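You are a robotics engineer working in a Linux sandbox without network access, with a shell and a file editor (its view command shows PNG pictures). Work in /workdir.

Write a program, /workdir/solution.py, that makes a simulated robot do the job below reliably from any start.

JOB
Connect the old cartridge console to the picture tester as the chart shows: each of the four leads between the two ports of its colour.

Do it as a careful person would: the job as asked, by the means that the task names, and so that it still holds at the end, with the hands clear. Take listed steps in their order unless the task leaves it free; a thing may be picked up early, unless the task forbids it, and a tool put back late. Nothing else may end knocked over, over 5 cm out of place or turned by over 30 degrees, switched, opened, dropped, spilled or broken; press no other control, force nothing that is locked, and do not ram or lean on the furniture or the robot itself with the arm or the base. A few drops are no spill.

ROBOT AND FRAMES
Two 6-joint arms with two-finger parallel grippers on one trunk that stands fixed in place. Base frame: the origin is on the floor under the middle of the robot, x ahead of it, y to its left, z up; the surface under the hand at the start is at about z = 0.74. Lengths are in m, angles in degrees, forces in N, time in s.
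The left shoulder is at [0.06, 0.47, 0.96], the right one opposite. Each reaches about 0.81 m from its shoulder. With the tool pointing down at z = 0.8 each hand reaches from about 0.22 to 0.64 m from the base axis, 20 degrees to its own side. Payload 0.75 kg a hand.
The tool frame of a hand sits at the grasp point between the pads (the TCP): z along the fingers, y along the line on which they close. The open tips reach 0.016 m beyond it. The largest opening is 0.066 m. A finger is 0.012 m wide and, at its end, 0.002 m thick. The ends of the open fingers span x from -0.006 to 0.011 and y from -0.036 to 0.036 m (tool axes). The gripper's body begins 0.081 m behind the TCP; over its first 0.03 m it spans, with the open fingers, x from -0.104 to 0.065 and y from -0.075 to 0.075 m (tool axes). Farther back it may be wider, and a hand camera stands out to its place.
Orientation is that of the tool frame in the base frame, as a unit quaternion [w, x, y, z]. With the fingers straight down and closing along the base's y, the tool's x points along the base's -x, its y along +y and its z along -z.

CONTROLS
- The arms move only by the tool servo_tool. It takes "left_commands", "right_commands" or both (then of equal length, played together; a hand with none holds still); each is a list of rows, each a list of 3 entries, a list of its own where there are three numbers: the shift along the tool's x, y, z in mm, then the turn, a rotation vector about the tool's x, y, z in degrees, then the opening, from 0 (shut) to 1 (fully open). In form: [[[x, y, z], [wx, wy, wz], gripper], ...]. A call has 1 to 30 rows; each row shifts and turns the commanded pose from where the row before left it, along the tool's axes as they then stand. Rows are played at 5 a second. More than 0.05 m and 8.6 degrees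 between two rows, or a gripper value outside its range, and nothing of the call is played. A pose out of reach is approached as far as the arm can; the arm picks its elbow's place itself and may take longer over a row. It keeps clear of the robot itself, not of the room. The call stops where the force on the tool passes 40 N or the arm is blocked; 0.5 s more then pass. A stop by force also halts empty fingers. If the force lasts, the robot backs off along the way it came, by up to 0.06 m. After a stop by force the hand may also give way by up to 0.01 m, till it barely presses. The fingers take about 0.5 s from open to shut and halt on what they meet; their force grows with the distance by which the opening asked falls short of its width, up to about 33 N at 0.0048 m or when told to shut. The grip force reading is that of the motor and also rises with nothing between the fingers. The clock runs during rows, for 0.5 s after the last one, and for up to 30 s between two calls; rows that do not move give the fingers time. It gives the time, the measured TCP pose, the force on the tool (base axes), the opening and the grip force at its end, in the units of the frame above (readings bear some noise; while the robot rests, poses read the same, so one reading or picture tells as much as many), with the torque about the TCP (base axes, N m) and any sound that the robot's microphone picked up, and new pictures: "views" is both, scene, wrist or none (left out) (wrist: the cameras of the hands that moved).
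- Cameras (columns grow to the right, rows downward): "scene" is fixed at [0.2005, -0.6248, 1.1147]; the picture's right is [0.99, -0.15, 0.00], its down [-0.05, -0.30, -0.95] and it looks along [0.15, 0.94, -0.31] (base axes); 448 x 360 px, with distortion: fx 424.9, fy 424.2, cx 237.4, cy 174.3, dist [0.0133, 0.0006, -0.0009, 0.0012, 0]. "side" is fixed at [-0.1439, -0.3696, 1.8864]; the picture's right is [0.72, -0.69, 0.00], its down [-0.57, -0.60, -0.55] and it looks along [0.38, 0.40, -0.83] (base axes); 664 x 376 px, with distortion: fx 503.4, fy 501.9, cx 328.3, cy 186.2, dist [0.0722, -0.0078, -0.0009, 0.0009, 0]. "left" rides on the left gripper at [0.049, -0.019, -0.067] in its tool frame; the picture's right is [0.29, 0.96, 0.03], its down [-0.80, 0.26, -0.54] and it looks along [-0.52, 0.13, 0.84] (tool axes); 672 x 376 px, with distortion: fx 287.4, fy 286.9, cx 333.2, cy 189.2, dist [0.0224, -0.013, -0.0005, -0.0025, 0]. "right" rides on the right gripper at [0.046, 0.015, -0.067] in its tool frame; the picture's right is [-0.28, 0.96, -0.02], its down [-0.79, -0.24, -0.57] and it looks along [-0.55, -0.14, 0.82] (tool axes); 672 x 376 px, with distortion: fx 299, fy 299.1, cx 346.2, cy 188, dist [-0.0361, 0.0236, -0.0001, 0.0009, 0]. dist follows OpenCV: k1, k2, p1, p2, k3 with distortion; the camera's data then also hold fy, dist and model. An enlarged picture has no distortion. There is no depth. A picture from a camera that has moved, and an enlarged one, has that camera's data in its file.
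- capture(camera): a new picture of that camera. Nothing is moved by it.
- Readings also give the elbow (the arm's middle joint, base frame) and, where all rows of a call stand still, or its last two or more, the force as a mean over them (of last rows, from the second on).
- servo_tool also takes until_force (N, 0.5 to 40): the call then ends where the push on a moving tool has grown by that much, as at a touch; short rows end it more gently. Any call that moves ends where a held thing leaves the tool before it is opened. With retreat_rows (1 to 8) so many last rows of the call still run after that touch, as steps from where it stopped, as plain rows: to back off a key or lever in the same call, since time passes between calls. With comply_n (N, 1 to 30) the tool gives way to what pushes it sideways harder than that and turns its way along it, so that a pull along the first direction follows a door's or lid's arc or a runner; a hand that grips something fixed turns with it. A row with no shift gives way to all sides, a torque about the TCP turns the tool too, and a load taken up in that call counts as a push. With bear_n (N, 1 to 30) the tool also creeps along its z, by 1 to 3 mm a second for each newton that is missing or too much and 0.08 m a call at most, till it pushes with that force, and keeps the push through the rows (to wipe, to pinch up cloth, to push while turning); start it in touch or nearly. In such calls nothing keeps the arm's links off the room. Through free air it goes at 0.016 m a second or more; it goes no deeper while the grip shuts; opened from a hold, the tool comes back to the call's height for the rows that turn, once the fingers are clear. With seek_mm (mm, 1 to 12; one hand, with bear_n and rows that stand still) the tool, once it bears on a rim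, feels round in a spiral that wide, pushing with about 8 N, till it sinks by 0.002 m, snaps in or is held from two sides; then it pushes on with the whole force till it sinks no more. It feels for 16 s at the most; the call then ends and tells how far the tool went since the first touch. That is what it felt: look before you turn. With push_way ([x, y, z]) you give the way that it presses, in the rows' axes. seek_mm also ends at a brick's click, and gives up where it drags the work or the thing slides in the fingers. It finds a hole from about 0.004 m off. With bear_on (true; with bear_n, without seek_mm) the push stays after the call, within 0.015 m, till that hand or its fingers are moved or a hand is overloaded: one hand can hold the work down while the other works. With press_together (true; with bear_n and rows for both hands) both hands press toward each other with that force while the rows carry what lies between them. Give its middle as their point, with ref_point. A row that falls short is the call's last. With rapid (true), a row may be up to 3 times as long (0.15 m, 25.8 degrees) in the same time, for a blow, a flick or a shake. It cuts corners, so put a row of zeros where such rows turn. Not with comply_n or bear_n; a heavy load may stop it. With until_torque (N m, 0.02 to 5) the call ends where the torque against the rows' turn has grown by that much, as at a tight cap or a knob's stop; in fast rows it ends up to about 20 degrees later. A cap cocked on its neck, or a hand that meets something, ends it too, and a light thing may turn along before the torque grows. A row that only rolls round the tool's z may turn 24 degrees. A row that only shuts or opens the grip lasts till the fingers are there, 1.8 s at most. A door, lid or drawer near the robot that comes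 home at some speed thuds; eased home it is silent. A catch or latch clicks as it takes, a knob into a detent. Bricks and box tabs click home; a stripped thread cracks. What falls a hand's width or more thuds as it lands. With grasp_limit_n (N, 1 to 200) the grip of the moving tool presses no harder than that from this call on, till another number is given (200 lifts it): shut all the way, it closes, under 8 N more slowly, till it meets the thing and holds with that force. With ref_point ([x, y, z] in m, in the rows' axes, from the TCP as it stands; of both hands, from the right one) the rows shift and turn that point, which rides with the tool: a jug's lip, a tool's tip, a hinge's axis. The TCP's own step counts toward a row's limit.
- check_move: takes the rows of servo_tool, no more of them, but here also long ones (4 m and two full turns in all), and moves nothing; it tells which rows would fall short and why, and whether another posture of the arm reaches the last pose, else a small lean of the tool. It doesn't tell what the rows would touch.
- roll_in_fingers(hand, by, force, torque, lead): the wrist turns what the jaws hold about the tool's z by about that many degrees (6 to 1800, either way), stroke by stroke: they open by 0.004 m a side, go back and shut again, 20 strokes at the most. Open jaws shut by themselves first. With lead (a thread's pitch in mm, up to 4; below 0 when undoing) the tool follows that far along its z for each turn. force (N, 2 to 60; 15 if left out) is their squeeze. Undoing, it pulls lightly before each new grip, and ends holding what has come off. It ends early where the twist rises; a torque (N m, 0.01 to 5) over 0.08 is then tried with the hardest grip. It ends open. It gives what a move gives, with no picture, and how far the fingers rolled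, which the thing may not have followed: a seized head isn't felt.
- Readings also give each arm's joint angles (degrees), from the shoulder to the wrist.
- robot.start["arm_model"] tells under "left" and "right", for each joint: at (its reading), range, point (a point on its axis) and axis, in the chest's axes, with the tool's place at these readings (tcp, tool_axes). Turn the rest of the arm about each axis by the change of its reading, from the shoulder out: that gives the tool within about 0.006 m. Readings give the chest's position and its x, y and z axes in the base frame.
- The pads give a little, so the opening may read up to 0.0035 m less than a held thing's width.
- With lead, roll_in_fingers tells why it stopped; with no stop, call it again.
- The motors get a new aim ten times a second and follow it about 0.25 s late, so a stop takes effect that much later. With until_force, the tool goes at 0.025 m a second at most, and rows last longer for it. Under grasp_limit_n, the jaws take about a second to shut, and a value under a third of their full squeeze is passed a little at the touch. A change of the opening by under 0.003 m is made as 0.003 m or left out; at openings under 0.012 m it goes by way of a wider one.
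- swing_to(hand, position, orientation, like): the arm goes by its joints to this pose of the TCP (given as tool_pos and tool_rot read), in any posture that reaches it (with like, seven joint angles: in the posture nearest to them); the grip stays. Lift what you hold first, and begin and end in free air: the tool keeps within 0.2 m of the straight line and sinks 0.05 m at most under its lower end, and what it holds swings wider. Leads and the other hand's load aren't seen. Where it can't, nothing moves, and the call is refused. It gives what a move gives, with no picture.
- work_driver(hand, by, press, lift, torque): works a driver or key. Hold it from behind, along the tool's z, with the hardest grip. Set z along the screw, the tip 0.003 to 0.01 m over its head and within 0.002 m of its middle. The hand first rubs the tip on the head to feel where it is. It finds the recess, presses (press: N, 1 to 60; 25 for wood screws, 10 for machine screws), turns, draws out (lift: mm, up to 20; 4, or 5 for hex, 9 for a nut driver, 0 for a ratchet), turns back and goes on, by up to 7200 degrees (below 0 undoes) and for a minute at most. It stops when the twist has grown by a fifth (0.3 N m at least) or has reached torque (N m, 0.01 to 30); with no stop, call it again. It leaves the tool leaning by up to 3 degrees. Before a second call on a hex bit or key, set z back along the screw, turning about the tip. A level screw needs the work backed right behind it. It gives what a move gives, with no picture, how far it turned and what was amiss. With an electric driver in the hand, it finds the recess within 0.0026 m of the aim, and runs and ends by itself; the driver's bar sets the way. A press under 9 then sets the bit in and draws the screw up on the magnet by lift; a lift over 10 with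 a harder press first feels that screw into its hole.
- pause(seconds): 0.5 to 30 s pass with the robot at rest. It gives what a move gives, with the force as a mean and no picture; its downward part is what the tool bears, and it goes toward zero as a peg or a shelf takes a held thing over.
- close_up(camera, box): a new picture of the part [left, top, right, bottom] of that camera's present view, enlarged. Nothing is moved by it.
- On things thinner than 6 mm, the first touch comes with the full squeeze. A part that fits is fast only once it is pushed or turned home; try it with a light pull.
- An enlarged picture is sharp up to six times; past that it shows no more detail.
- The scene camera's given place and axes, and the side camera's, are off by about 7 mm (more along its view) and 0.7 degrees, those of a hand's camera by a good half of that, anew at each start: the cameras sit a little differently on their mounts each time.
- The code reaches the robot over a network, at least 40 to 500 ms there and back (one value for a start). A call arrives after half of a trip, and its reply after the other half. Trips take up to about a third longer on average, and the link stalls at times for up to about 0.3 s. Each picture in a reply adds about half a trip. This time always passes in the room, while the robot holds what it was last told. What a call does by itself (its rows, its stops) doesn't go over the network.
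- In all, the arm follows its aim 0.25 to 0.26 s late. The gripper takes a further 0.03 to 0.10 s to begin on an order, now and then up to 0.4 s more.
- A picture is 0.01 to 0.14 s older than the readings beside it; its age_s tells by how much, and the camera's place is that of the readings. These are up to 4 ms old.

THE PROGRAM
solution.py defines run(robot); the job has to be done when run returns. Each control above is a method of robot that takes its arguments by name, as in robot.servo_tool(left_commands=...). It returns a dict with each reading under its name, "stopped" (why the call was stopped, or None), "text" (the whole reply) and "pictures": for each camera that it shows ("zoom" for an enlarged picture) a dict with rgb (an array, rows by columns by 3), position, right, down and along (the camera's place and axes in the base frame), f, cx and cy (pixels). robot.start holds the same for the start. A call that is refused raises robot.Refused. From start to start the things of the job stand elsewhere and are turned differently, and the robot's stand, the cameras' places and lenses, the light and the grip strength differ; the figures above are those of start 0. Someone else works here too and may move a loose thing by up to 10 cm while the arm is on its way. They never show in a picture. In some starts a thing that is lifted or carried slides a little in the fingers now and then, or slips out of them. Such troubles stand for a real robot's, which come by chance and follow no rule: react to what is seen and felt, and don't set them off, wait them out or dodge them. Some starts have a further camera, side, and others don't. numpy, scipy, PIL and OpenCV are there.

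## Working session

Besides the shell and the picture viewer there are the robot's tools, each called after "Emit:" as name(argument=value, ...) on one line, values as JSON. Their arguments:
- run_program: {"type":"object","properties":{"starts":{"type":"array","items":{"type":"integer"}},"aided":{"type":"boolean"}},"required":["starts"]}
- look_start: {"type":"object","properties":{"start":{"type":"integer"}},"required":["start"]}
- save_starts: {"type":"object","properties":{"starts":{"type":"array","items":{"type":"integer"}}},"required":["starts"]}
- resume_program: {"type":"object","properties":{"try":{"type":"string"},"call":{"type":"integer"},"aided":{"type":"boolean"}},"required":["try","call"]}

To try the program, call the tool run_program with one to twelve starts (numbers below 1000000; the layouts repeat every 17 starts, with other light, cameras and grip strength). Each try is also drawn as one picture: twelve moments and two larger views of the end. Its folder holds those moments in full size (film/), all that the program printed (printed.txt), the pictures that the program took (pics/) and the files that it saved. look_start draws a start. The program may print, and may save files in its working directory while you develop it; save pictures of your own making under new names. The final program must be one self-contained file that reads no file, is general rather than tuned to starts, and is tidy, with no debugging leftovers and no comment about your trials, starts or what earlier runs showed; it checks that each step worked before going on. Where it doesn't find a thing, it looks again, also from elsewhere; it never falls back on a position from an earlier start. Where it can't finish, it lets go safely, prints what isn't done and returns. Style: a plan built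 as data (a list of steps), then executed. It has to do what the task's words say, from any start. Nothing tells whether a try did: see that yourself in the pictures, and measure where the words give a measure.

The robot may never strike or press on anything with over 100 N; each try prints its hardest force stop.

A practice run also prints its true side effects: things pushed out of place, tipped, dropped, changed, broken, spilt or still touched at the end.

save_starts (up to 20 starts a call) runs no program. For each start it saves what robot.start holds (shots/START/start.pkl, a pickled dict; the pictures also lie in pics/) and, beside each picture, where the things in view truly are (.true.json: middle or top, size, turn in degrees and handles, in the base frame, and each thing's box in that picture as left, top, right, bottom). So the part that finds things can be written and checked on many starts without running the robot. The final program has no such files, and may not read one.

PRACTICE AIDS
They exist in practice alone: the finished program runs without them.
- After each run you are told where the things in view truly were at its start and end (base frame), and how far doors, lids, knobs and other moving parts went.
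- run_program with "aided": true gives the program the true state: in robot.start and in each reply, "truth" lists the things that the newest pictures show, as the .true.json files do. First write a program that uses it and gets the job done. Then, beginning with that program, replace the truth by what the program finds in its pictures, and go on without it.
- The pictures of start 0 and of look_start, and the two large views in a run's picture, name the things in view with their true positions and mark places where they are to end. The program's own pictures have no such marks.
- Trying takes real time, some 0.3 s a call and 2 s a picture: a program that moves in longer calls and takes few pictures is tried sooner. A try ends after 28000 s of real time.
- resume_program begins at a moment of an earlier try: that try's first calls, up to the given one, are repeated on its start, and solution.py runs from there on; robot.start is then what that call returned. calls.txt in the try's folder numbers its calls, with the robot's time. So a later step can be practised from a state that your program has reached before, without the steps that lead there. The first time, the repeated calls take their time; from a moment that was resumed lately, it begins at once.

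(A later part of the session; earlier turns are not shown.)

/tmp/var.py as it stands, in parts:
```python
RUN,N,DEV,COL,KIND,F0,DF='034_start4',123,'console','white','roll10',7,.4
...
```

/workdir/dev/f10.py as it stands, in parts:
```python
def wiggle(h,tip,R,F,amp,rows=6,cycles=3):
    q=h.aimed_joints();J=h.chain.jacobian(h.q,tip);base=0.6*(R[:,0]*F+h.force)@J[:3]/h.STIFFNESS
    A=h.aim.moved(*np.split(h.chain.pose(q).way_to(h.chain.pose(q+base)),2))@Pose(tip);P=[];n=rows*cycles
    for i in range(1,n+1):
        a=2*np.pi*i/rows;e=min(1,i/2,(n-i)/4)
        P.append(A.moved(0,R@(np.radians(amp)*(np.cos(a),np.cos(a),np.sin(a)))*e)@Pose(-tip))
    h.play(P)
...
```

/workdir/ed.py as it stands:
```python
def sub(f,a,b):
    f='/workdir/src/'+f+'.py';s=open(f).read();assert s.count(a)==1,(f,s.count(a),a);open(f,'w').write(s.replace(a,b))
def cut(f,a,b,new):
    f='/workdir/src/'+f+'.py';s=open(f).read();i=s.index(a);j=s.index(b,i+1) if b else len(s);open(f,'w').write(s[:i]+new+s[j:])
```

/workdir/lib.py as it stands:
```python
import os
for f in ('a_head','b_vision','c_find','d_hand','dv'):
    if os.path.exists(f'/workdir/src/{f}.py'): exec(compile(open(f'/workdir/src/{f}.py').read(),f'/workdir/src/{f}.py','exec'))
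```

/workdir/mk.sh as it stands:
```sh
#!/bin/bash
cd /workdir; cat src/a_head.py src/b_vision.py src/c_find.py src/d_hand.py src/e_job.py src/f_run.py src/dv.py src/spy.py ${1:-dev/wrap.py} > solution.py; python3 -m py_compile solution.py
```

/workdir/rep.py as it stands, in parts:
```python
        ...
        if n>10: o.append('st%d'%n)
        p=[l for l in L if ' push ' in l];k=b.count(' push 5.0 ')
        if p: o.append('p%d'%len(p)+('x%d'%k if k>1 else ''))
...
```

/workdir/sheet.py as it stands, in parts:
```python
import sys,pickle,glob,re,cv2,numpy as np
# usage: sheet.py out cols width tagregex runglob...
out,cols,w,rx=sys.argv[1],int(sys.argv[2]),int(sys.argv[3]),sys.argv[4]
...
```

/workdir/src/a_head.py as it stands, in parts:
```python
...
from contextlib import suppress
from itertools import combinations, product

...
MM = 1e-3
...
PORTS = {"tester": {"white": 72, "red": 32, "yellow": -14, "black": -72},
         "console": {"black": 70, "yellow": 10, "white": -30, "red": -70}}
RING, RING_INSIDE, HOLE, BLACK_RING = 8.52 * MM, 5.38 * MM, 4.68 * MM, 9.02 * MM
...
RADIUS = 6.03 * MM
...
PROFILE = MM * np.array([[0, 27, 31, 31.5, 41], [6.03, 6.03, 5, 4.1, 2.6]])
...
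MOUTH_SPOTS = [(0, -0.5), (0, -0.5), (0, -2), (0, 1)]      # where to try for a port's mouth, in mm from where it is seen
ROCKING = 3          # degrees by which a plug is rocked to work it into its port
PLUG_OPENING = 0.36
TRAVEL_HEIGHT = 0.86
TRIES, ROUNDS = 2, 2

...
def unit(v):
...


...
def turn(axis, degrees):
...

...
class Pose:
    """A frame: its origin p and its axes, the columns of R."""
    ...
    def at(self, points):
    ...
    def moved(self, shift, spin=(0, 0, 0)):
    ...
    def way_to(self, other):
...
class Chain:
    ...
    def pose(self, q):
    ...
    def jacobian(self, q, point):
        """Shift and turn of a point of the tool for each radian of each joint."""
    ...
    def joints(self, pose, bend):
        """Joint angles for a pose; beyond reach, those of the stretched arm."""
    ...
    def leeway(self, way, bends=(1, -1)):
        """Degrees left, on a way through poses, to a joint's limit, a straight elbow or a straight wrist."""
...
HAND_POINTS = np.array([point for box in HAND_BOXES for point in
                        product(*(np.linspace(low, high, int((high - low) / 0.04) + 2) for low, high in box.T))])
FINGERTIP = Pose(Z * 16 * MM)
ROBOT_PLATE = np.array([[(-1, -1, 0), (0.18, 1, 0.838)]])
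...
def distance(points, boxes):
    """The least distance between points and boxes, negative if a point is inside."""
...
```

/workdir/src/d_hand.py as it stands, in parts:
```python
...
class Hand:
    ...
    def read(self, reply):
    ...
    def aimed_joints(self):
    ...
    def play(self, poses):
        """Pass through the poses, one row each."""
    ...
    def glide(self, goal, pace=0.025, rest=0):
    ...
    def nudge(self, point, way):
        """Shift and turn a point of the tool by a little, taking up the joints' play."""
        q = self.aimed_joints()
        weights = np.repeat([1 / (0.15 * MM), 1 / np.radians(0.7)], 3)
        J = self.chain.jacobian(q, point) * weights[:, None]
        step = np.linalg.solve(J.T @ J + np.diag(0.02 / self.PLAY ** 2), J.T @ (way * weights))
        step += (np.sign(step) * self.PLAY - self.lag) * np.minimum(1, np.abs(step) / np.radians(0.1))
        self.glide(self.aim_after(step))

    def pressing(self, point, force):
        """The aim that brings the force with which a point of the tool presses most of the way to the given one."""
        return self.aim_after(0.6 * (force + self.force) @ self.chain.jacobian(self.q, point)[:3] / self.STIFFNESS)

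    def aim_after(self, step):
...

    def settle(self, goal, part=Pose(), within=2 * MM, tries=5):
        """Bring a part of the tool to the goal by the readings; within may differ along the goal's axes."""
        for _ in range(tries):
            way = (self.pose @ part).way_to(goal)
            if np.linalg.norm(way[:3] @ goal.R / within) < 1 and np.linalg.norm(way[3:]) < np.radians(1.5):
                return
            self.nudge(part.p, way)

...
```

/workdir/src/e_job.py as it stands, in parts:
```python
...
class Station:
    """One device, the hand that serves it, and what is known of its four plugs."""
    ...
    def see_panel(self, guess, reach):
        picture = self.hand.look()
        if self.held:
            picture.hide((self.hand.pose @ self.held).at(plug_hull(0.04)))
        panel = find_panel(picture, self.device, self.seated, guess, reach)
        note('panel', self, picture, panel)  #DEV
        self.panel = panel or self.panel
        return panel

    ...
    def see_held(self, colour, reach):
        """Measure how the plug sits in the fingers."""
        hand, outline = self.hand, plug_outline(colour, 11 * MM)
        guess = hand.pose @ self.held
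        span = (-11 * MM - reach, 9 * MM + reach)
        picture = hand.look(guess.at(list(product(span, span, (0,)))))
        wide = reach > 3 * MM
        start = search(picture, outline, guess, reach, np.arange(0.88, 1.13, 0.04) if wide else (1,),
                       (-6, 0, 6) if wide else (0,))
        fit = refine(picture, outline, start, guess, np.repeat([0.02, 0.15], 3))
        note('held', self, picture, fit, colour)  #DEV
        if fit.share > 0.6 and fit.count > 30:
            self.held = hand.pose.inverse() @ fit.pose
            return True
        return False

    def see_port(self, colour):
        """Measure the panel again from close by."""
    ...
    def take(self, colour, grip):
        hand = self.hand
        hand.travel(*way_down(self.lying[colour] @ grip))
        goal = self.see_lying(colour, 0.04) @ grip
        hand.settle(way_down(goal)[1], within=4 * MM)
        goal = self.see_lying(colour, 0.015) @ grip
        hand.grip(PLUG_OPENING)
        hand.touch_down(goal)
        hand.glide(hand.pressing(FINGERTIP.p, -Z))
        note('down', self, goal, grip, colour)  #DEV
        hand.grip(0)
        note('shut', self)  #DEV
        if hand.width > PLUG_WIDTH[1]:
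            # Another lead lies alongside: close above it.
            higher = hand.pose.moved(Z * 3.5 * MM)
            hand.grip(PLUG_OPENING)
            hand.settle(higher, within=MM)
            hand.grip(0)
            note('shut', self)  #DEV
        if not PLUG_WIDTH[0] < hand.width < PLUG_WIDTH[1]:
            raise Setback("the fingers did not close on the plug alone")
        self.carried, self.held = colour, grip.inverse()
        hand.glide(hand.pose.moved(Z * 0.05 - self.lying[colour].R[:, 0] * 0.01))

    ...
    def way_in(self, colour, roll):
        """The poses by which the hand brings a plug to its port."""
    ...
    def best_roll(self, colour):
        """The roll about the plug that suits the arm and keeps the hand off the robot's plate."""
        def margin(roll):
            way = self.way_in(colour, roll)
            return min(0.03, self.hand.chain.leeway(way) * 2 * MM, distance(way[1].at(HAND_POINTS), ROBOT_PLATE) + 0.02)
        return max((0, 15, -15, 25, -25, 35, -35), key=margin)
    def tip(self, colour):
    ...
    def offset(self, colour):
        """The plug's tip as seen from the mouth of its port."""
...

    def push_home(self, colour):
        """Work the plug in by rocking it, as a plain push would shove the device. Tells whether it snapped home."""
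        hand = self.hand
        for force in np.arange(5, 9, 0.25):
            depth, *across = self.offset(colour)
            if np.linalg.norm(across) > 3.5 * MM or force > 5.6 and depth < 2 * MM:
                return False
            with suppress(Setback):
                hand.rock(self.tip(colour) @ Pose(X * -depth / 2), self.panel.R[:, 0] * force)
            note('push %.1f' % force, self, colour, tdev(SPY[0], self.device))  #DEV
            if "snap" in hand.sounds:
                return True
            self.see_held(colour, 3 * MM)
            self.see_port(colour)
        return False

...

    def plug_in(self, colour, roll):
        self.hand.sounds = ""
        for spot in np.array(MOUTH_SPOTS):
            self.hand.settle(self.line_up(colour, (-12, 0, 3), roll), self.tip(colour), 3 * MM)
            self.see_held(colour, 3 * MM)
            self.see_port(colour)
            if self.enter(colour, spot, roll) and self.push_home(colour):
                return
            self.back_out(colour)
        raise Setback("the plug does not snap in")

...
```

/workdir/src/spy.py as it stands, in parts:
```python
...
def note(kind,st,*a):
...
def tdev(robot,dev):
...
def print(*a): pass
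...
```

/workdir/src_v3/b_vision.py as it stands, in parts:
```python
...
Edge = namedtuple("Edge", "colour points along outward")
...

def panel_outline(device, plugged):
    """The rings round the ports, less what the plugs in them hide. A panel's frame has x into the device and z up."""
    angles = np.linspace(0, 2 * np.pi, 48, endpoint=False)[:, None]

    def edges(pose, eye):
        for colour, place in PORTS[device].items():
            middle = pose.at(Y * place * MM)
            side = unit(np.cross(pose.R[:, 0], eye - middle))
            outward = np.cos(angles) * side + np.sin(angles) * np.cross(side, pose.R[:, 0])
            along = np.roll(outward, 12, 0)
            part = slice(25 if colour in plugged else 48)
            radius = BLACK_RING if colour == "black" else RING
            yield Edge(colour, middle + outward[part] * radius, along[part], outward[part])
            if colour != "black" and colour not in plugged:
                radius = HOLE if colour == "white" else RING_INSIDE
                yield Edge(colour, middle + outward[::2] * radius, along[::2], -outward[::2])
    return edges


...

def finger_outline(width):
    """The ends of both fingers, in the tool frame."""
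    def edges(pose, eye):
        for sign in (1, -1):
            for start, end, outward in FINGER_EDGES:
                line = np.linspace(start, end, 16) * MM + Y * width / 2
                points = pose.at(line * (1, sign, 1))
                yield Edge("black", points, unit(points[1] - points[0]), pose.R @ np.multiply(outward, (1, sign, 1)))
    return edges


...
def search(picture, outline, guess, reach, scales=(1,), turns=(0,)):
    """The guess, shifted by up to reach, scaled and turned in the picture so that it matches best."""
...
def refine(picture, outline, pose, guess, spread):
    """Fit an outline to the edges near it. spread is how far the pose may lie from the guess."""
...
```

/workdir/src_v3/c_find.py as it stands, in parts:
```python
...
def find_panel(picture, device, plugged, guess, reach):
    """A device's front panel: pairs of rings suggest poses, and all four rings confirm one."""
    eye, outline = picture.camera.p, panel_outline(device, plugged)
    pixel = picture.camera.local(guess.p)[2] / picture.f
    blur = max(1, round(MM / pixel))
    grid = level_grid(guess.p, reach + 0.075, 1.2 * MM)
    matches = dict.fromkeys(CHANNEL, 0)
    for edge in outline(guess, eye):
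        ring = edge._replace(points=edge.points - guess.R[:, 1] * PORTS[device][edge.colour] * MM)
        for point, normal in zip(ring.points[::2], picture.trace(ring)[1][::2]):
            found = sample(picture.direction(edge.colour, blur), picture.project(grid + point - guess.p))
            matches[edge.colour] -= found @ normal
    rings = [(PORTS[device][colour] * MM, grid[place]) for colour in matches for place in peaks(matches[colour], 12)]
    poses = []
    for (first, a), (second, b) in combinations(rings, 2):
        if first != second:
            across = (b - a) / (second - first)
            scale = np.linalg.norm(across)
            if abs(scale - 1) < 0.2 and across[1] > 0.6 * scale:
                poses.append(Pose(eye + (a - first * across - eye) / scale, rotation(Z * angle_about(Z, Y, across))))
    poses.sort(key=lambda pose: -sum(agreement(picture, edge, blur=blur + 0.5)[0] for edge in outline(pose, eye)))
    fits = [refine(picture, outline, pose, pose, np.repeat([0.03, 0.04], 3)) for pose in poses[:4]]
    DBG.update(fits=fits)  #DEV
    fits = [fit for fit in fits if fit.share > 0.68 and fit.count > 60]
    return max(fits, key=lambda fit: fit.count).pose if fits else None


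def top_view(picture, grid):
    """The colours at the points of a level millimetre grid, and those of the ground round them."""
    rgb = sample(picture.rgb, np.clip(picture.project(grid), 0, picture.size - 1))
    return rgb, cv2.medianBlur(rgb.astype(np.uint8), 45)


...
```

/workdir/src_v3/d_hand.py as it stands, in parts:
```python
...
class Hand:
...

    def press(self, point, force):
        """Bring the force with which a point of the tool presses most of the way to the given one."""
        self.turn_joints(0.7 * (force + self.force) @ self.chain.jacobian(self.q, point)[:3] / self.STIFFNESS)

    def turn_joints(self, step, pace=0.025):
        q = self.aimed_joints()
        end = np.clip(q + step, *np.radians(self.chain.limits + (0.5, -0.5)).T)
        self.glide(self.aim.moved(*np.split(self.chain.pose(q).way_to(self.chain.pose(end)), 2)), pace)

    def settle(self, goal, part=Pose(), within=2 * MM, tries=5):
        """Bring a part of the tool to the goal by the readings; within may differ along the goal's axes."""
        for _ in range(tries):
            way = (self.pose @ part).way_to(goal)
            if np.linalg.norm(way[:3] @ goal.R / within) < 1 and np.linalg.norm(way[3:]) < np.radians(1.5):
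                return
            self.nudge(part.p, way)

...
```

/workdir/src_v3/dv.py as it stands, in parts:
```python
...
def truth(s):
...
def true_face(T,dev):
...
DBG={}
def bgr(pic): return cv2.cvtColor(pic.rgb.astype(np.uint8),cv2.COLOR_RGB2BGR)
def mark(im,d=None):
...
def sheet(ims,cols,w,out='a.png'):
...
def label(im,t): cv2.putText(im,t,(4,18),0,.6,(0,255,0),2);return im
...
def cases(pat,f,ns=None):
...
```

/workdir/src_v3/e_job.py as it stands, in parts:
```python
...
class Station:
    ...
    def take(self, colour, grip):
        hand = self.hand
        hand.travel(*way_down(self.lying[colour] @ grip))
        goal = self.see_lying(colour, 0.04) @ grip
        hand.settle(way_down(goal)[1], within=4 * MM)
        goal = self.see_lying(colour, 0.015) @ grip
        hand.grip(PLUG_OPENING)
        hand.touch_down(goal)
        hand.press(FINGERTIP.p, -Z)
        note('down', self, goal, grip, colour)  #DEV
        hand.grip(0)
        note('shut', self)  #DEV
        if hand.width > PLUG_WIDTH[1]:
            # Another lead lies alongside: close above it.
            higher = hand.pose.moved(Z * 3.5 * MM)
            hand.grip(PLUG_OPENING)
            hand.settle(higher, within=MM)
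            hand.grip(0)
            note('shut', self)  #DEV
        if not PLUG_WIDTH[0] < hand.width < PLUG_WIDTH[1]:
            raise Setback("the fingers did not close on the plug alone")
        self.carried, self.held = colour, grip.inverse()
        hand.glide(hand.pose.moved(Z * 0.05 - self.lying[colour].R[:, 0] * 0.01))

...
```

```bash
cd /workdir && cat > t14.py <<'E'
exec(open('lib.py').read());exec(open('src/e_job.py').read())
class R: pass
for s in range(17):
    r=R();r.start=pickle.load(open(f'shots/{s}/start.pkl','rb'));T=truth(s);o=[s]
    for dev in ('console','tester'):
        st=Station(r,dev);st.panel=true_face(T,dev);o.append('|')
        for c in PORTS[dev]:
            roll=st.best_roll(c);way=st.way_in(c,roll)
            q=np.degrees(st.hand.chain.joints(way[1],1))
            o.append('%s%d:%d,%d'%(c[0],roll,st.hand.chain.leeway(way),1000*distance(way[1].at(HAND_POINTS), ROBOT_PLATE)))
    print(*o)
print(st.hand.chain.limits)
E
python3 t14.py; grep roll runs/034_start0/out.txt
```

```text
0 | b0:15,15 y0:17,24 w0:20,29 r0:23,35 | w15:20,18 r0:20,21 y0:26,26 b0:26,34
1 | b15:27,103 y0:16,105 w0:20,107 r0:24,110 | w15:21,94 r0:21,95 y0:27,96 b0:25,97
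2 | b0:16,111 y0:23,93 w0:19,80 r-15:14,73 | w0:29,94 r0:34,79 y0:31,63 b0:27,42
3 | b0:27,22 y0:30,20 w0:25,19 r0:19,17 | w35:14,2 r35:17,7 y35:20,12 b-15:26,13
4 | b0:16,81 y0:21,82 w0:26,83 r0:28,84 | w0:24,68 r0:22,77 y0:17,87 b-15:28,97
5 | b0:16,44 y0:22,38 w0:26,34 r0:29,29 | w0:27,56 r0:29,56 y0:24,56 b0:19,56
6 | b15:25,48 y0:15,52 w0:19,55 r0:22,59 | w15:14,91 r15:20,95 y0:21,98 b0:26,104
7 | b0:19,68 y0:25,71 w0:29,73 r0:27,76 | w0:25,56 r0:29,58 y0:24,61 b0:18,64
8 | b15:18,92 y15:23,80 w15:26,73 r15:30,65 | w35:15,83 r15:18,79 y0:18,74 b0:27,65
9 | b0:18,32 y0:23,27 w0:27,24 r0:27,20 | w-35:13,3 r-35:19,0 y-35:25,-4 b-35:31,-9
10 | b15:26,79 y0:15,79 w0:19,80 r0:23,81 | w15:16,52 r0:16,49 y0:24,43 b0:31,36
11 | b15:27,83 y0:16,79 w0:20,76 r0:25,72 | w0:16,51 r-15:29,61 y-15:24,79 b-15:19,102
12 | b0:22,36 y0:27,45 w0:30,51 r0:32,58 | w15:20,63 r0:20,65 y0:26,68 b0:25,72
13 | b15:19,62 y15:24,38 w15:28,23 r0:16,12 | w0:29,13 r-15:27,10 y-35:23,7 b-35:30,0
14 | b0:19,64 y0:24,73 w0:28,79 r0:29,86 | w0:15,46 r0:22,46 y0:28,46 b0:26,46
15 | b15:21,57 y15:26,47 w15:29,40 r0:17,35 | w0:18,53 r0:24,56 y0:28,59 b0:22,63
16 | b0:23,21 y0:28,28 w0:32,33 r0:29,38 | w0:27,50 r0:29,50 y0:24,50 b0:19,50
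[[-175.  175.]
 [-104.   70.]
 [   2.  178.]
 [-175.  175.]
 [-105.  126.]
 [-175.  175.]]
  #54 roll 0
```

```bash
cd /workdir && python3 - <<'E'
exec(open('ed.py').read())
cut('d_hand','    def pressing(self','    def settle(','''    def press(self, point, force):
        """Bring the force with which a point of the tool presses most of the way to the given one."""
        self.turn_joints(0.6 * (force + self.force) @ self.chain.jacobian(self.q, point)[:3] / self.STIFFNESS)

    def turn_joints(self, step):
        q = self.aimed_joints()
        end = np.clip(q + step, *np.radians(self.chain.limits + (0.5, -0.5)).T)
        self.glide(self.aim.moved(*np.split(self.chain.pose(q).way_to(self.chain.pose(end)), 2)))

    def rock(self, point, shift, spin, degrees):
        """Shift and turn a point of the tool by a little, then roll the wrist to and fro about it."""
        middle = (self.aim @ Pose(point)).moved(shift, spin)
        self.play([middle @ Pose(R=turn(Z, degrees * np.sin(phase))) @ Pose(-point)
                   for phase in np.linspace(0, 6 * np.pi, 19)])

''')
sub('d_hand','        self.glide(self.aim_after(step))\n','        self.turn_joints(step)\n')
sub('e_job','hand.glide(hand.pressing(FINGERTIP.p, -Z))','hand.press(FINGERTIP.p, -Z)')
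sub('a_head','ROCKING = 3 ','ROCKING = 9 ')
sub('e_job','return min(0.03, self.hand.chain.leeway(way) * 2 * MM,','return min(0.03, self.hand.chain.leeway(way) * 1.7 * MM,')
cut('e_job','    def push_home','    def plug_in','''    def wiggle(self, colour, sense):
        """Work the plug in (sense 1) or out (-1), as a plain push would shove the device. Yields after each stroke."""
        hand, pushes = self.hand, []
        for stroke in range(STROKES):
            axis, depth, plug = self.panel.R[:, 0], self.offset(colour)[0], hand.pose @ self.held
            pushes.append(-sense * hand.force @ axis)
            ahead = sense * np.clip((7 + 0.4 * stroke - np.mean(pushes[-2:])) / 3, 0, 1.5) * MM
            # The plug pivots about the line of the pads, so a shift of the hand straightens it that way.
            askew, pads = np.cross(plug.R[:, 0], axis), hand.pose.R[:, 1]
            pitch = np.clip(askew @ pads, -0.1, 0.1)
            hand.rock(self.tip(colour).at(X * -depth / 2), axis * ahead + np.cross(axis, pads) * pitch * 17 * MM,
                      (askew - pads * (askew @ pads)) / 2, ROCKING * (-1) ** stroke * (1 if depth > 2 * MM else 0.6))
            note('push %d' % stroke, self, colour, tdev(SPY[0], self.device))  #DEV
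            if sense > 0 and "snap" in hand.sounds:
                return
            self.see_held(colour, 3 * MM)
            self.see_port(colour)
            yield stroke

    def push_home(self, colour):
        """Tells whether the plug snapped home."""
        for stroke in self.wiggle(colour, 1):
            depth, *across = self.offset(colour) / MM
            if depth < 2 and (stroke > 5 or np.linalg.norm(across) > 3):
                break
        return "snap" in self.hand.sounds

    def back_out(self, colour):
        if np.linalg.norm(self.offset(colour)) < 0.02:
            strokes = self.wiggle(colour, -1)
            while self.offset(colour)[0] > 2.5 * MM and next(strokes, None) is not None:
                pass
            self.hand.glide(self.hand.aim.moved(self.panel.R[:, 0] * -0.02), 4 * MM)

''')
sub('a_head','TRIES, ROUNDS = 2, 2','STROKES, TRIES, ROUNDS = 24, 2, 2')
sub('e_job','if fit.share > 0.6 and fit.count > 30:\n            self.held','if fit.share > (0.6 if wide else 0.8) and fit.count > 25:\n            self.held')
s=open('rep.py').read().replace("' push 5.0 '","' push 0 '");open('rep.py','w').write(s)
E
./mk.sh
```

```text
(no output)
```

Emit:
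run_program(starts=[0,4], aided=true)

```text
start 0: the program ran to its end; ended at 242 s after 205 calls; force stops 0; side effects: none; picture: runs/039_start0/film.png
truly, at the start (base frame, m): red lead middle [0.257, 0.157, 0.742]; red plug middle [0.259, 0.441, 0.745], turned 0.0 degrees; red plug middle [0.255, -0.126, 0.745], turned 0.0 degrees; black lead middle [0.322, 0.216, 0.742]; black plug middle [0.345, 0.488, 0.745], turned 18.0 degrees; black plug middle [0.297, -0.063, 0.745], turned -6.0 degrees; yellow lead middle [0.331, 0.152, 0.743]; yellow plug middle [0.328, 0.435, 0.745], turned 0.0 degrees; yellow plug middle [0.334, -0.131, 0.745], turned 1.0 degrees; white lead middle [0.381, 0.189, 0.742]; white plug middle [0.391, 0.472, 0.745], turned -2.0 degrees; white plug middle [0.371, -0.095, 0.745], turned -2.0 degrees; picture tester middle [0.465, -0.009, 0.782], turned -83.0 degrees; old cartridge console middle [0.465, 0.316, 0.786], turned -82.0 degrees; wiring chart middle [0.663, 0.103, 0.881], turned -91.0 degrees
truly, at the end (base frame, m): red lead middle [0.257, 0.157, 0.742]; red plug middle [0.259, 0.441, 0.745], turned 0.0 degrees; red plug middle [0.255, -0.126, 0.745], turned 0.0 degrees; black lead middle [0.322, 0.216, 0.742]; black plug middle [0.345, 0.488, 0.745], turned 17.0 degrees; black plug middle [0.297, -0.063, 0.745], turned -6.0 degrees; yellow lead middle [0.318, 0.149, 0.747]; yellow plug middle [0.395, 0.322, 0.775], turned -81.0 degrees; yellow plug middle [0.333, -0.12, 0.745], turned 0.0 degrees; white lead middle [0.348, 0.182, 0.753]; white plug middle [0.4, 0.282, 0.775], turned -83.0 degrees; white plug middle [0.358, -0.073, 0.745], turned 179.0 degrees; old cartridge console middle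 [0.464, 0.317, 0.786], turned -84.0 degrees
truly, parts that move: light switch rocker turns from -7 (shut) to 7 (open) degrees: 7 at the start, 7 to 7 on the way, 7 at the end

start 4: the program ran to its end; ended at 304 s after 264 calls; force stops 0; side effects: av power console plug is still touched; picture: runs/039_start4/film.png
truly, at the start (base frame, m): red lead middle [0.297, 0.018, 0.739]; red plug middle [0.279, 0.301, 0.743], turned 3.0 degrees; red plug middle [0.313, -0.266, 0.743], turned 3.0 degrees; black lead middle [0.357, 0.082, 0.741]; black plug middle [0.349, 0.361, 0.743], turned 1.0 degrees; black plug middle [0.351, -0.195, 0.743], turned -1.0 degrees; yellow lead middle [0.352, -0.044, 0.74]; yellow plug middle [0.358, 0.237, 0.743], turned 2.0 degrees; yellow plug middle [0.339, -0.325, 0.743], turned 0.0 degrees; white lead middle [0.444, -0.012, 0.739]; white plug middle [0.411, 0.27, 0.743], turned 7.0 degrees; white plug middle [0.476, -0.294, 0.743], turned 7.0 degrees; picture tester middle [0.523, -0.087, 0.779], turned -77.0 degrees; old cartridge console middle [0.523, 0.175, 0.784], turned -89.0 degrees; wiring chart middle [0.711, 0.049, 0.88], turned -86.0 degrees
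truly, at the end (base frame, m): red lead middle [0.297, 0.018, 0.739]; red plug middle [0.279, 0.301, 0.743], turned 3.0 degrees; red plug middle [0.313, -0.266, 0.743], turned 3.0 degrees; black lead middle [0.351, 0.077, 0.764]; black plug middle [0.422, 0.244, 0.839], turned 92.0 degrees; black plug middle [0.35, -0.189, 0.743], turned -176.0 degrees; yellow lead middle [0.351, -0.029, 0.745]; yellow plug middle [0.455, 0.186, 0.774], turned -95.0 degrees; yellow plug middle [0.339, -0.308, 0.743], turned -2.0 degrees; white lead middle [0.413, -0.018, 0.743]; white plug middle [0.455, 0.146, 0.773], turned -90.0 degrees; white plug middle [0.475, -0.279, 0.743], turned 7.0 degrees; old cartridge console middle [0.524, 0.175, 0.784], turned -89.0 degrees; wiring chart middle [0.711, 0.049, 0.88], turned -86.0 degrees; picture tester middle [0.523, -0.087, 0.779], turned -77.0 degrees
```

```bash
cd /workdir; python3 rep.py 039
```

```text
##### 039_start0
 cyel p6 | cwhi aside p4 | cbla #205 !! the plug is not where it was | snaps 2 t=232 END cpu 37 
##### 039_start4
 cwhi aside T41 p8 | cyel w0.011 p6 | cbla aside nopanel #264 !! the port is not to be seen | snaps 2 t=245 END cpu 45 
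```

```bash
cd /workdir && tail -6 runs/039_start0/out.txt | cut -c1-170; grep -v sink runs/039_start4/out.txt | tail -16 | cut -c1-170; python3 sheet.py a.png 3 560 'console black' '039_start*'
```

```text
== console black t=232
  #199 survey black [344 507 741] 105 [(58, 0.78), (35, 0.63)]
  #202 lying black [342 502 739] 104 [(47, 0.7), (13, 0.56)]
  #205 lying black None [(45, 0.69), (44, 0.53)]
  #205 SETBACK the plug is not where it was
END cpu 37
  #200 seated tip[8.0 0.2 -1.2] ang[-1.4 -4.8] F[-1 -2 1] ([0.524, 0.175, 0.784], -89.0, 0)
== console black t=245
  #208 survey black [384 244 735] 148 [(50, 0.8), (46, 0.74)]
  #212 lying black [405 251 738] 147 [(55, 0.75), (55, 0.71)]
  #215 lying black [405 253 743] 147 [(43, 0.87), (5, 0.81)]
  #224 down err[-0.2 -0.1 3.0] F[-6 5 14] toolz[-15 -0]  room14
  #225 shut 0.0099
  #226 lay [357 237 743] 100 0.0
  #243 survey black [334 234 733] 106 [(57, 0.91), (33, 0.73)]
  #246 lying black [341 243 729] 107 [(61, 0.89), (31, 0.74)]
  #248 lying black [344 243 733] 107 [(62, 0.84), (31, 0.68)]
  #257 down err[-0.8 -0.3 7.0] F[-2 2 5] toolz[35 -7]  room19
  #258 shut 0.0103
  #264 panel None [(92, 0.54), (89, 0.52), (65, 0.38), (64, 0.38)]
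  #264 SETBACK the port is not to be seen
END cpu 45
10
```

View /workdir/v/a.png

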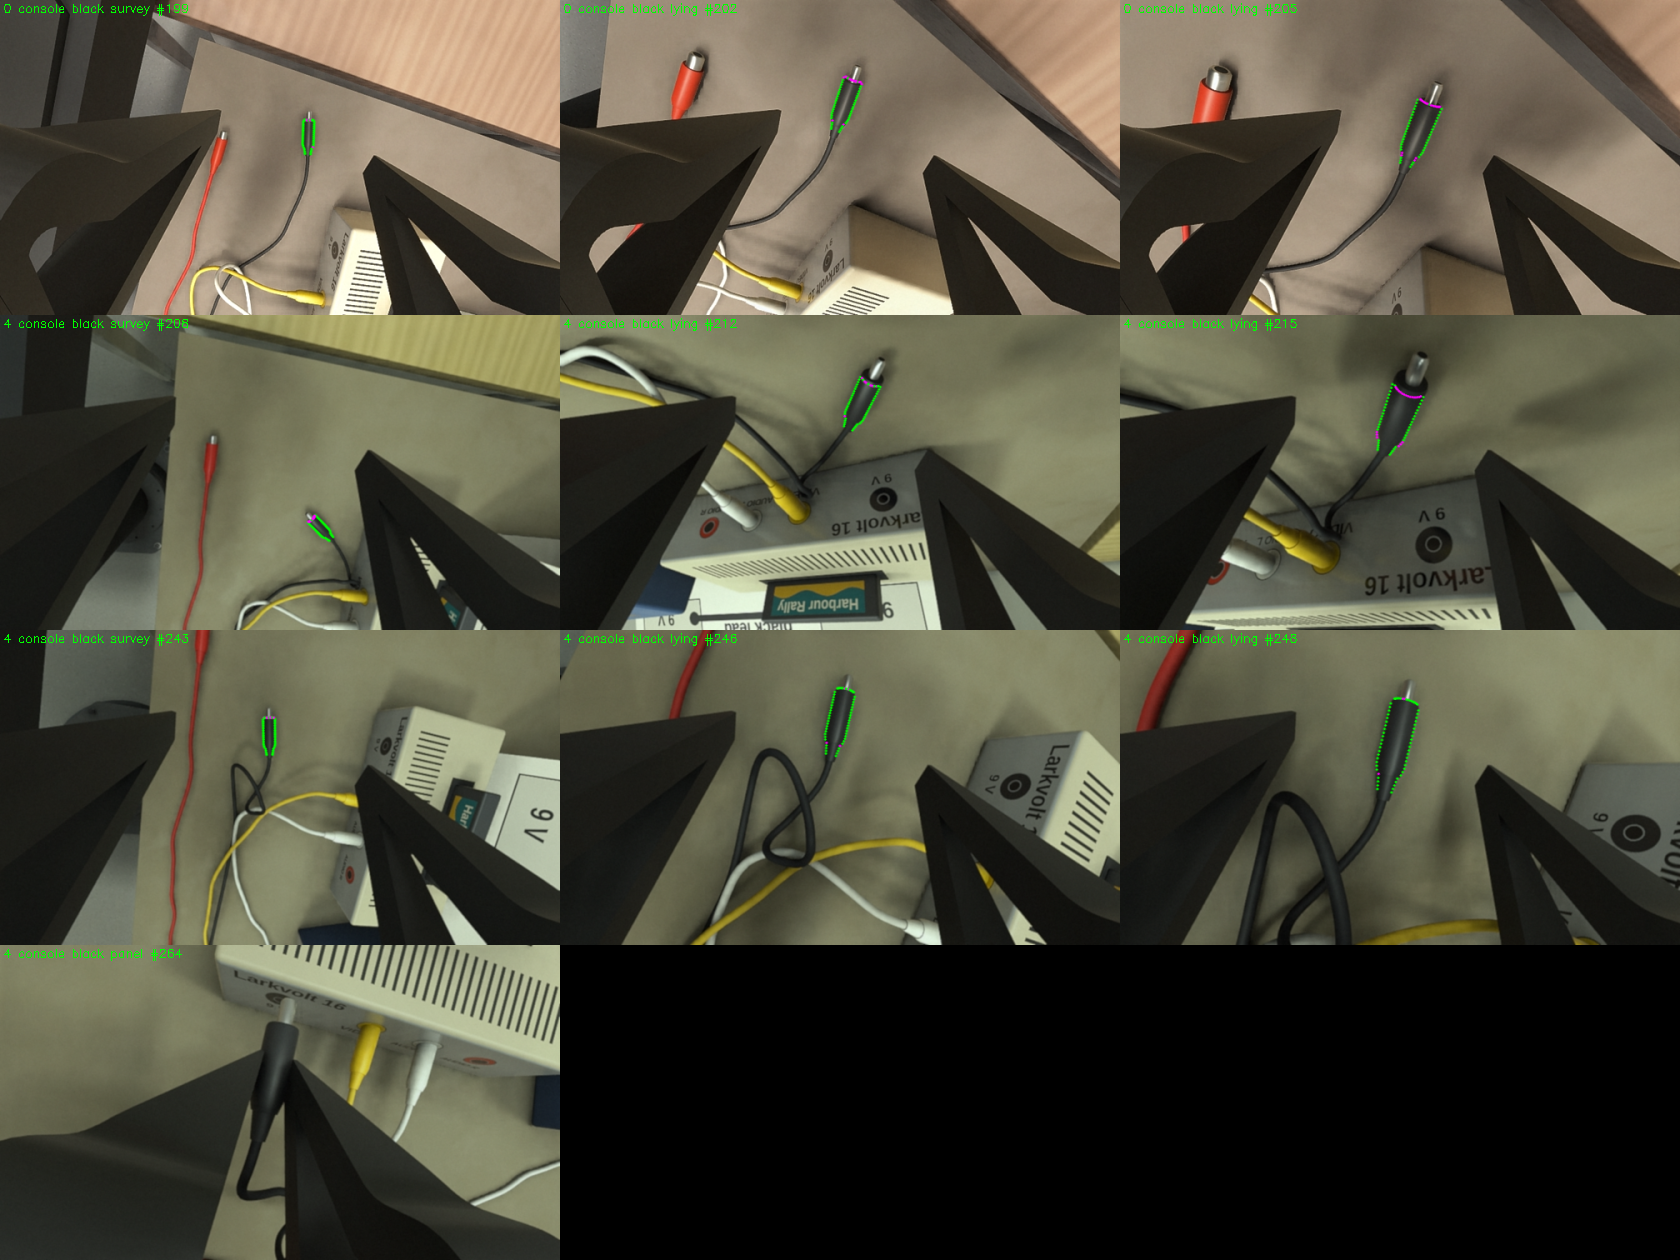

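```bash
cd /workdir && cat > t15.py <<'E'
exec(open('lib.py').read())
ims=[]
for pat in sys.argv[1:]:
  for s,n,pic,a,res in cases(pat+'*','find_panel'):
    if res is None and a[3]<.1 and len(ims)<12:
        r=find_panel(pic,*a);f=max(DBG['fits'],key=lambda f:f.count)
        refine(pic,panel_outline(a[0],a[1]),f.pose,f.pose,np.repeat([0.03, 0.04], 3))
        print(pat,s,n,a[:2],r is not None,f.count,round(f.share,2),np.round(a[2].way_to(f.pose)*1000));ims.append(label(mark(bgr(pic)),f'{s} {n}'))
sheet(ims,3,560)
E
python3 t15.py 039 030
```

```text
039 4 264 ['console', {'yellow', 'white'}] False 92 0.54 [ 13. -29. -26.  41.  12. -54.]
030 0 1602 ['console', {'red'}] False 45 0.33 [105. -29. -31. -39.   1. 133.]
030 10 687 ['console', {'yellow', 'white'}] False 13 0.37 [ -21.   -0.    4.  -36.   29. -158.]
030 10 744 ['console', {'yellow', 'white'}] False 22 0.18 [ -8. -56. -16. -33.  23. -49.]
030 10 1467 ['console', {'yellow', 'white'}] False 41 0.28 [ -42. -132.   -9.  -38.   25.  -35.]
030 10 1558 ['console', {'yellow', 'white'}] False 22 0.14 [ -34. -141.  -19.  -52.   32. -103.]
030 4 1258 ['tester', {'yellow', 'red'}] False 71 0.42 [ 52. -23. -39. -60.   1. 204.]
030 4 1289 ['tester', {'yellow', 'red'}] False 95 0.56 [  34.   35.   -0.   22.   71. -306.]
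```

View /workdir/v/a.png

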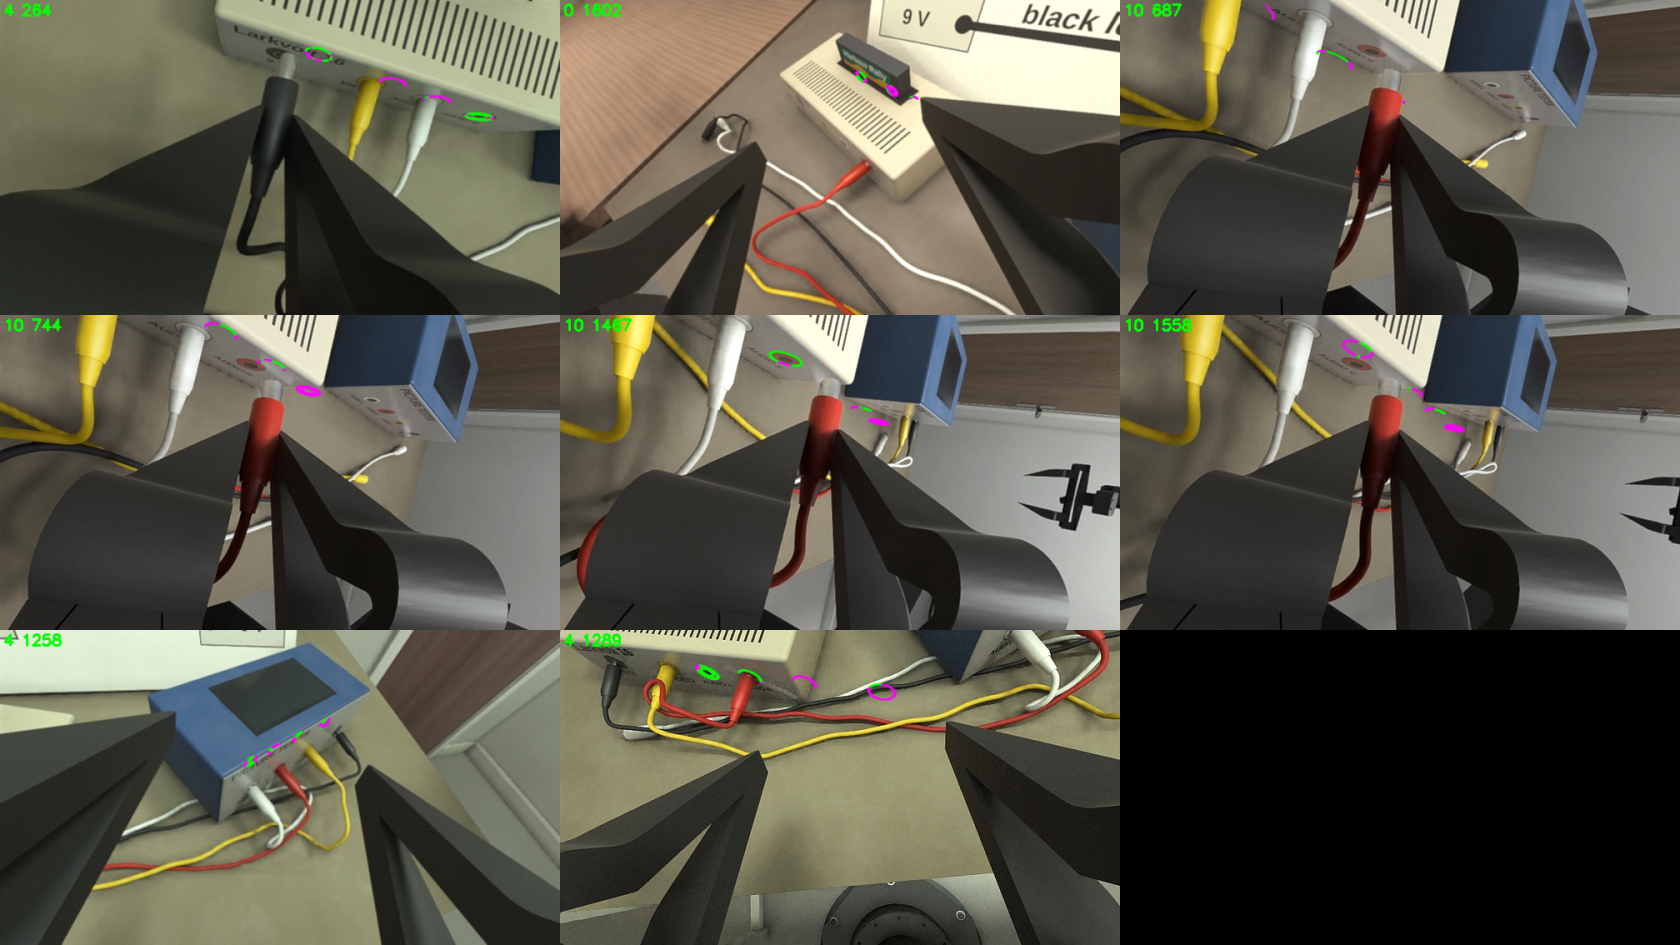

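```bash
cd /workdir && python3 - <<'E'
exec(open('ed.py').read())
cut('b_vision','def panel_outline','def finger_outline','''def panel_outline(device, plugged, length=0):
    """The rings round the ports, and so much of the plugs in them. A panel's frame has x into the device and z up."""
    angles = np.linspace(0, 2 * np.pi, 48, endpoint=False)[:, None]

    def edges(pose, eye):
        for colour, place in PORTS[device].items():
            middle = pose.at(Y * place * MM)
            side = unit(np.cross(pose.R[:, 0], eye - middle))
            outward = np.cos(angles) * side + np.sin(angles) * np.cross(side, pose.R[:, 0])
            along = np.roll(outward, 12, 0)
            part = slice(25 if colour in plugged else 48)
            radius = BLACK_RING if colour == "black" else RING
            yield Edge(colour, middle + outward[part] * radius, along[part], outward[part])
            if colour != "black" and colour not in plugged:
                radius = HOLE if colour == "white" else RING_INSIDE
                yield Edge(colour, middle + outward[::2] * radius, along[::2], -outward[::2])
            if colour in plugged and length:
                yield from islice(plug_outline(colour, length)(Pose(middle, pose.R), eye), 2)
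    return edges


def plug_outline(colour, length):
    """So much of a plug's two sides, and its shoulder."""
    behind = np.linspace(1.5 * MM, length, 24)[:, None]
    radius = np.interp(behind, *PROFILE)
    angles = np.radians(np.linspace(-60, 60, 17))[:, None]

    def edges(pose, eye):
        axis = pose.R[:, 0]
        side = np.cross(axis, eye - pose.p)
        sine = radius / np.linalg.norm(side)
        side = unit(side)
        top = np.cross(side, axis)
        for sign in (1, -1):
            outward = sign * side * np.sqrt(1 - sine ** 2) + top * sine
            yield Edge(colour, pose.p - behind * axis + radius * outward, axis, outward)
        rim = top if axis @ (pose.p - eye) > 0 else -top
        yield Edge(colour, pose.p + (RADIUS - 0.4 * MM) * (np.cos(angles) * rim + np.sin(angles) * side),
                   np.cos(angles) * side - np.sin(angles) * rim, axis)
    return edges


''')
sub('a_head','import combinations, product','import combinations, islice, product')
sub('c_find','panel_outline(device, plugged)','panel_outline(device, plugged, 14 * MM)')
cut('c_find','    fits = [refine(picture, outline, pose, pose','\n\ndef top_view','''    poses = poses[:4] + [search(picture, outline, guess, 0.025, np.arange(0.85, 1.16, 0.03), (-2, 0, 2))]
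    fits = [refine(picture, outline, pose, pose, np.repeat([0.03, 0.04], 3)) for pose in poses]
    DBG.update(fits=fits)  #DEV
    fits = [fit for fit in fits if fit.share > (0.55 if fit is fits[-1] else 0.68) and fit.count > 60]
    return max(fits, key=lambda fit: fit.count).pose if fits else None
''')
E
cat > t15.py <<'E'
exec(open('lib.py').read())
ims=[];R=[]
for pat in sys.argv[1:]:
  for s,n,pic,a,res in cases(pat+'*','find_panel'):
    if a[3]<.1 and (a[1] or res is None):
        r=find_panel(pic,*a);f=max(DBG['fits'],key=lambda f:f.count);t=DBG['fits'][-1]
        R.append((round(float(f.share),2),round(float(t.share),2)))
        if res is None or r is None or np.linalg.norm(r.p-res.p)>.004:
          refine(pic,panel_outline(a[0],a[1],.014),f.pose,f.pose,np.repeat([0.03, 0.04], 3))
          print(pat,s,n,a[:2],r is not None,f.count,R[-1],np.round(a[2].way_to(f.pose)*1000),res and np.round((f.pose.p-res.p)*1000));ims.append(label(mark(bgr(pic)),f'{s} {n}'))
sheet(ims[:12],3,560);print(len(R),sorted(R)[:14])
E
OMP_NUM_THREADS=1 python3 t15.py 039 030
```

```text
039 4 264 ['console', {'white', 'yellow'}] True 205 (0.82, 0.82) [ -2.  -2.  -2. -12.   0.  -9.] None
030 0 1602 ['console', {'red'}] True 180 (0.68, 0.68) [  8.  11. -13.  39.  55.  20.] None
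030 10 687 ['console', {'white', 'yellow'}] True 126 (0.77, 0.43) [ -2.  -3. -24. -98.  56.  -4.] None
030 10 744 ['console', {'white', 'yellow'}] True 130 (0.87, 0.41) [  0.  -1. -20. -70.  46. -38.] None
030 10 1467 ['console', {'white', 'yellow'}] False 63 (0.48, 0.48) [  1. -21. -37. -49.  -9.  12.] None
030 10 1558 ['console', {'white', 'yellow'}] True 106 (0.69, 0.52) [ -9.   4. -10. -28.   3.  39.] None
030 4 1041 ['console', {'red'}] True 246 (0.93, 0.42) [ -7.  -7.   2.  89.  25. -65.] [ 2.  3. -5.]
030 4 1258 ['tester', {'yellow', 'red'}] True 203 (0.76, 0.39) [  8. -11. -10. -92. -25. 246.] None
030 4 1289 ['tester', {'yellow', 'red'}] False 144 (0.54, 0.2) [  44.   42.  -11.   41.   75. -278.] None
94 [(0.48, 0.48), (0.54, 0.2), (0.68, 0.68), (0.69, 0.52), (0.76, 0.39), (0.77, 0.43), (0.77, 0.77), (0.77, 0.77), (0.81, 0.81), (0.82, 0.81), (0.82, 0.82), (0.82, 0.82), (0.83, 0.83), (0.85, 0.11)]
```

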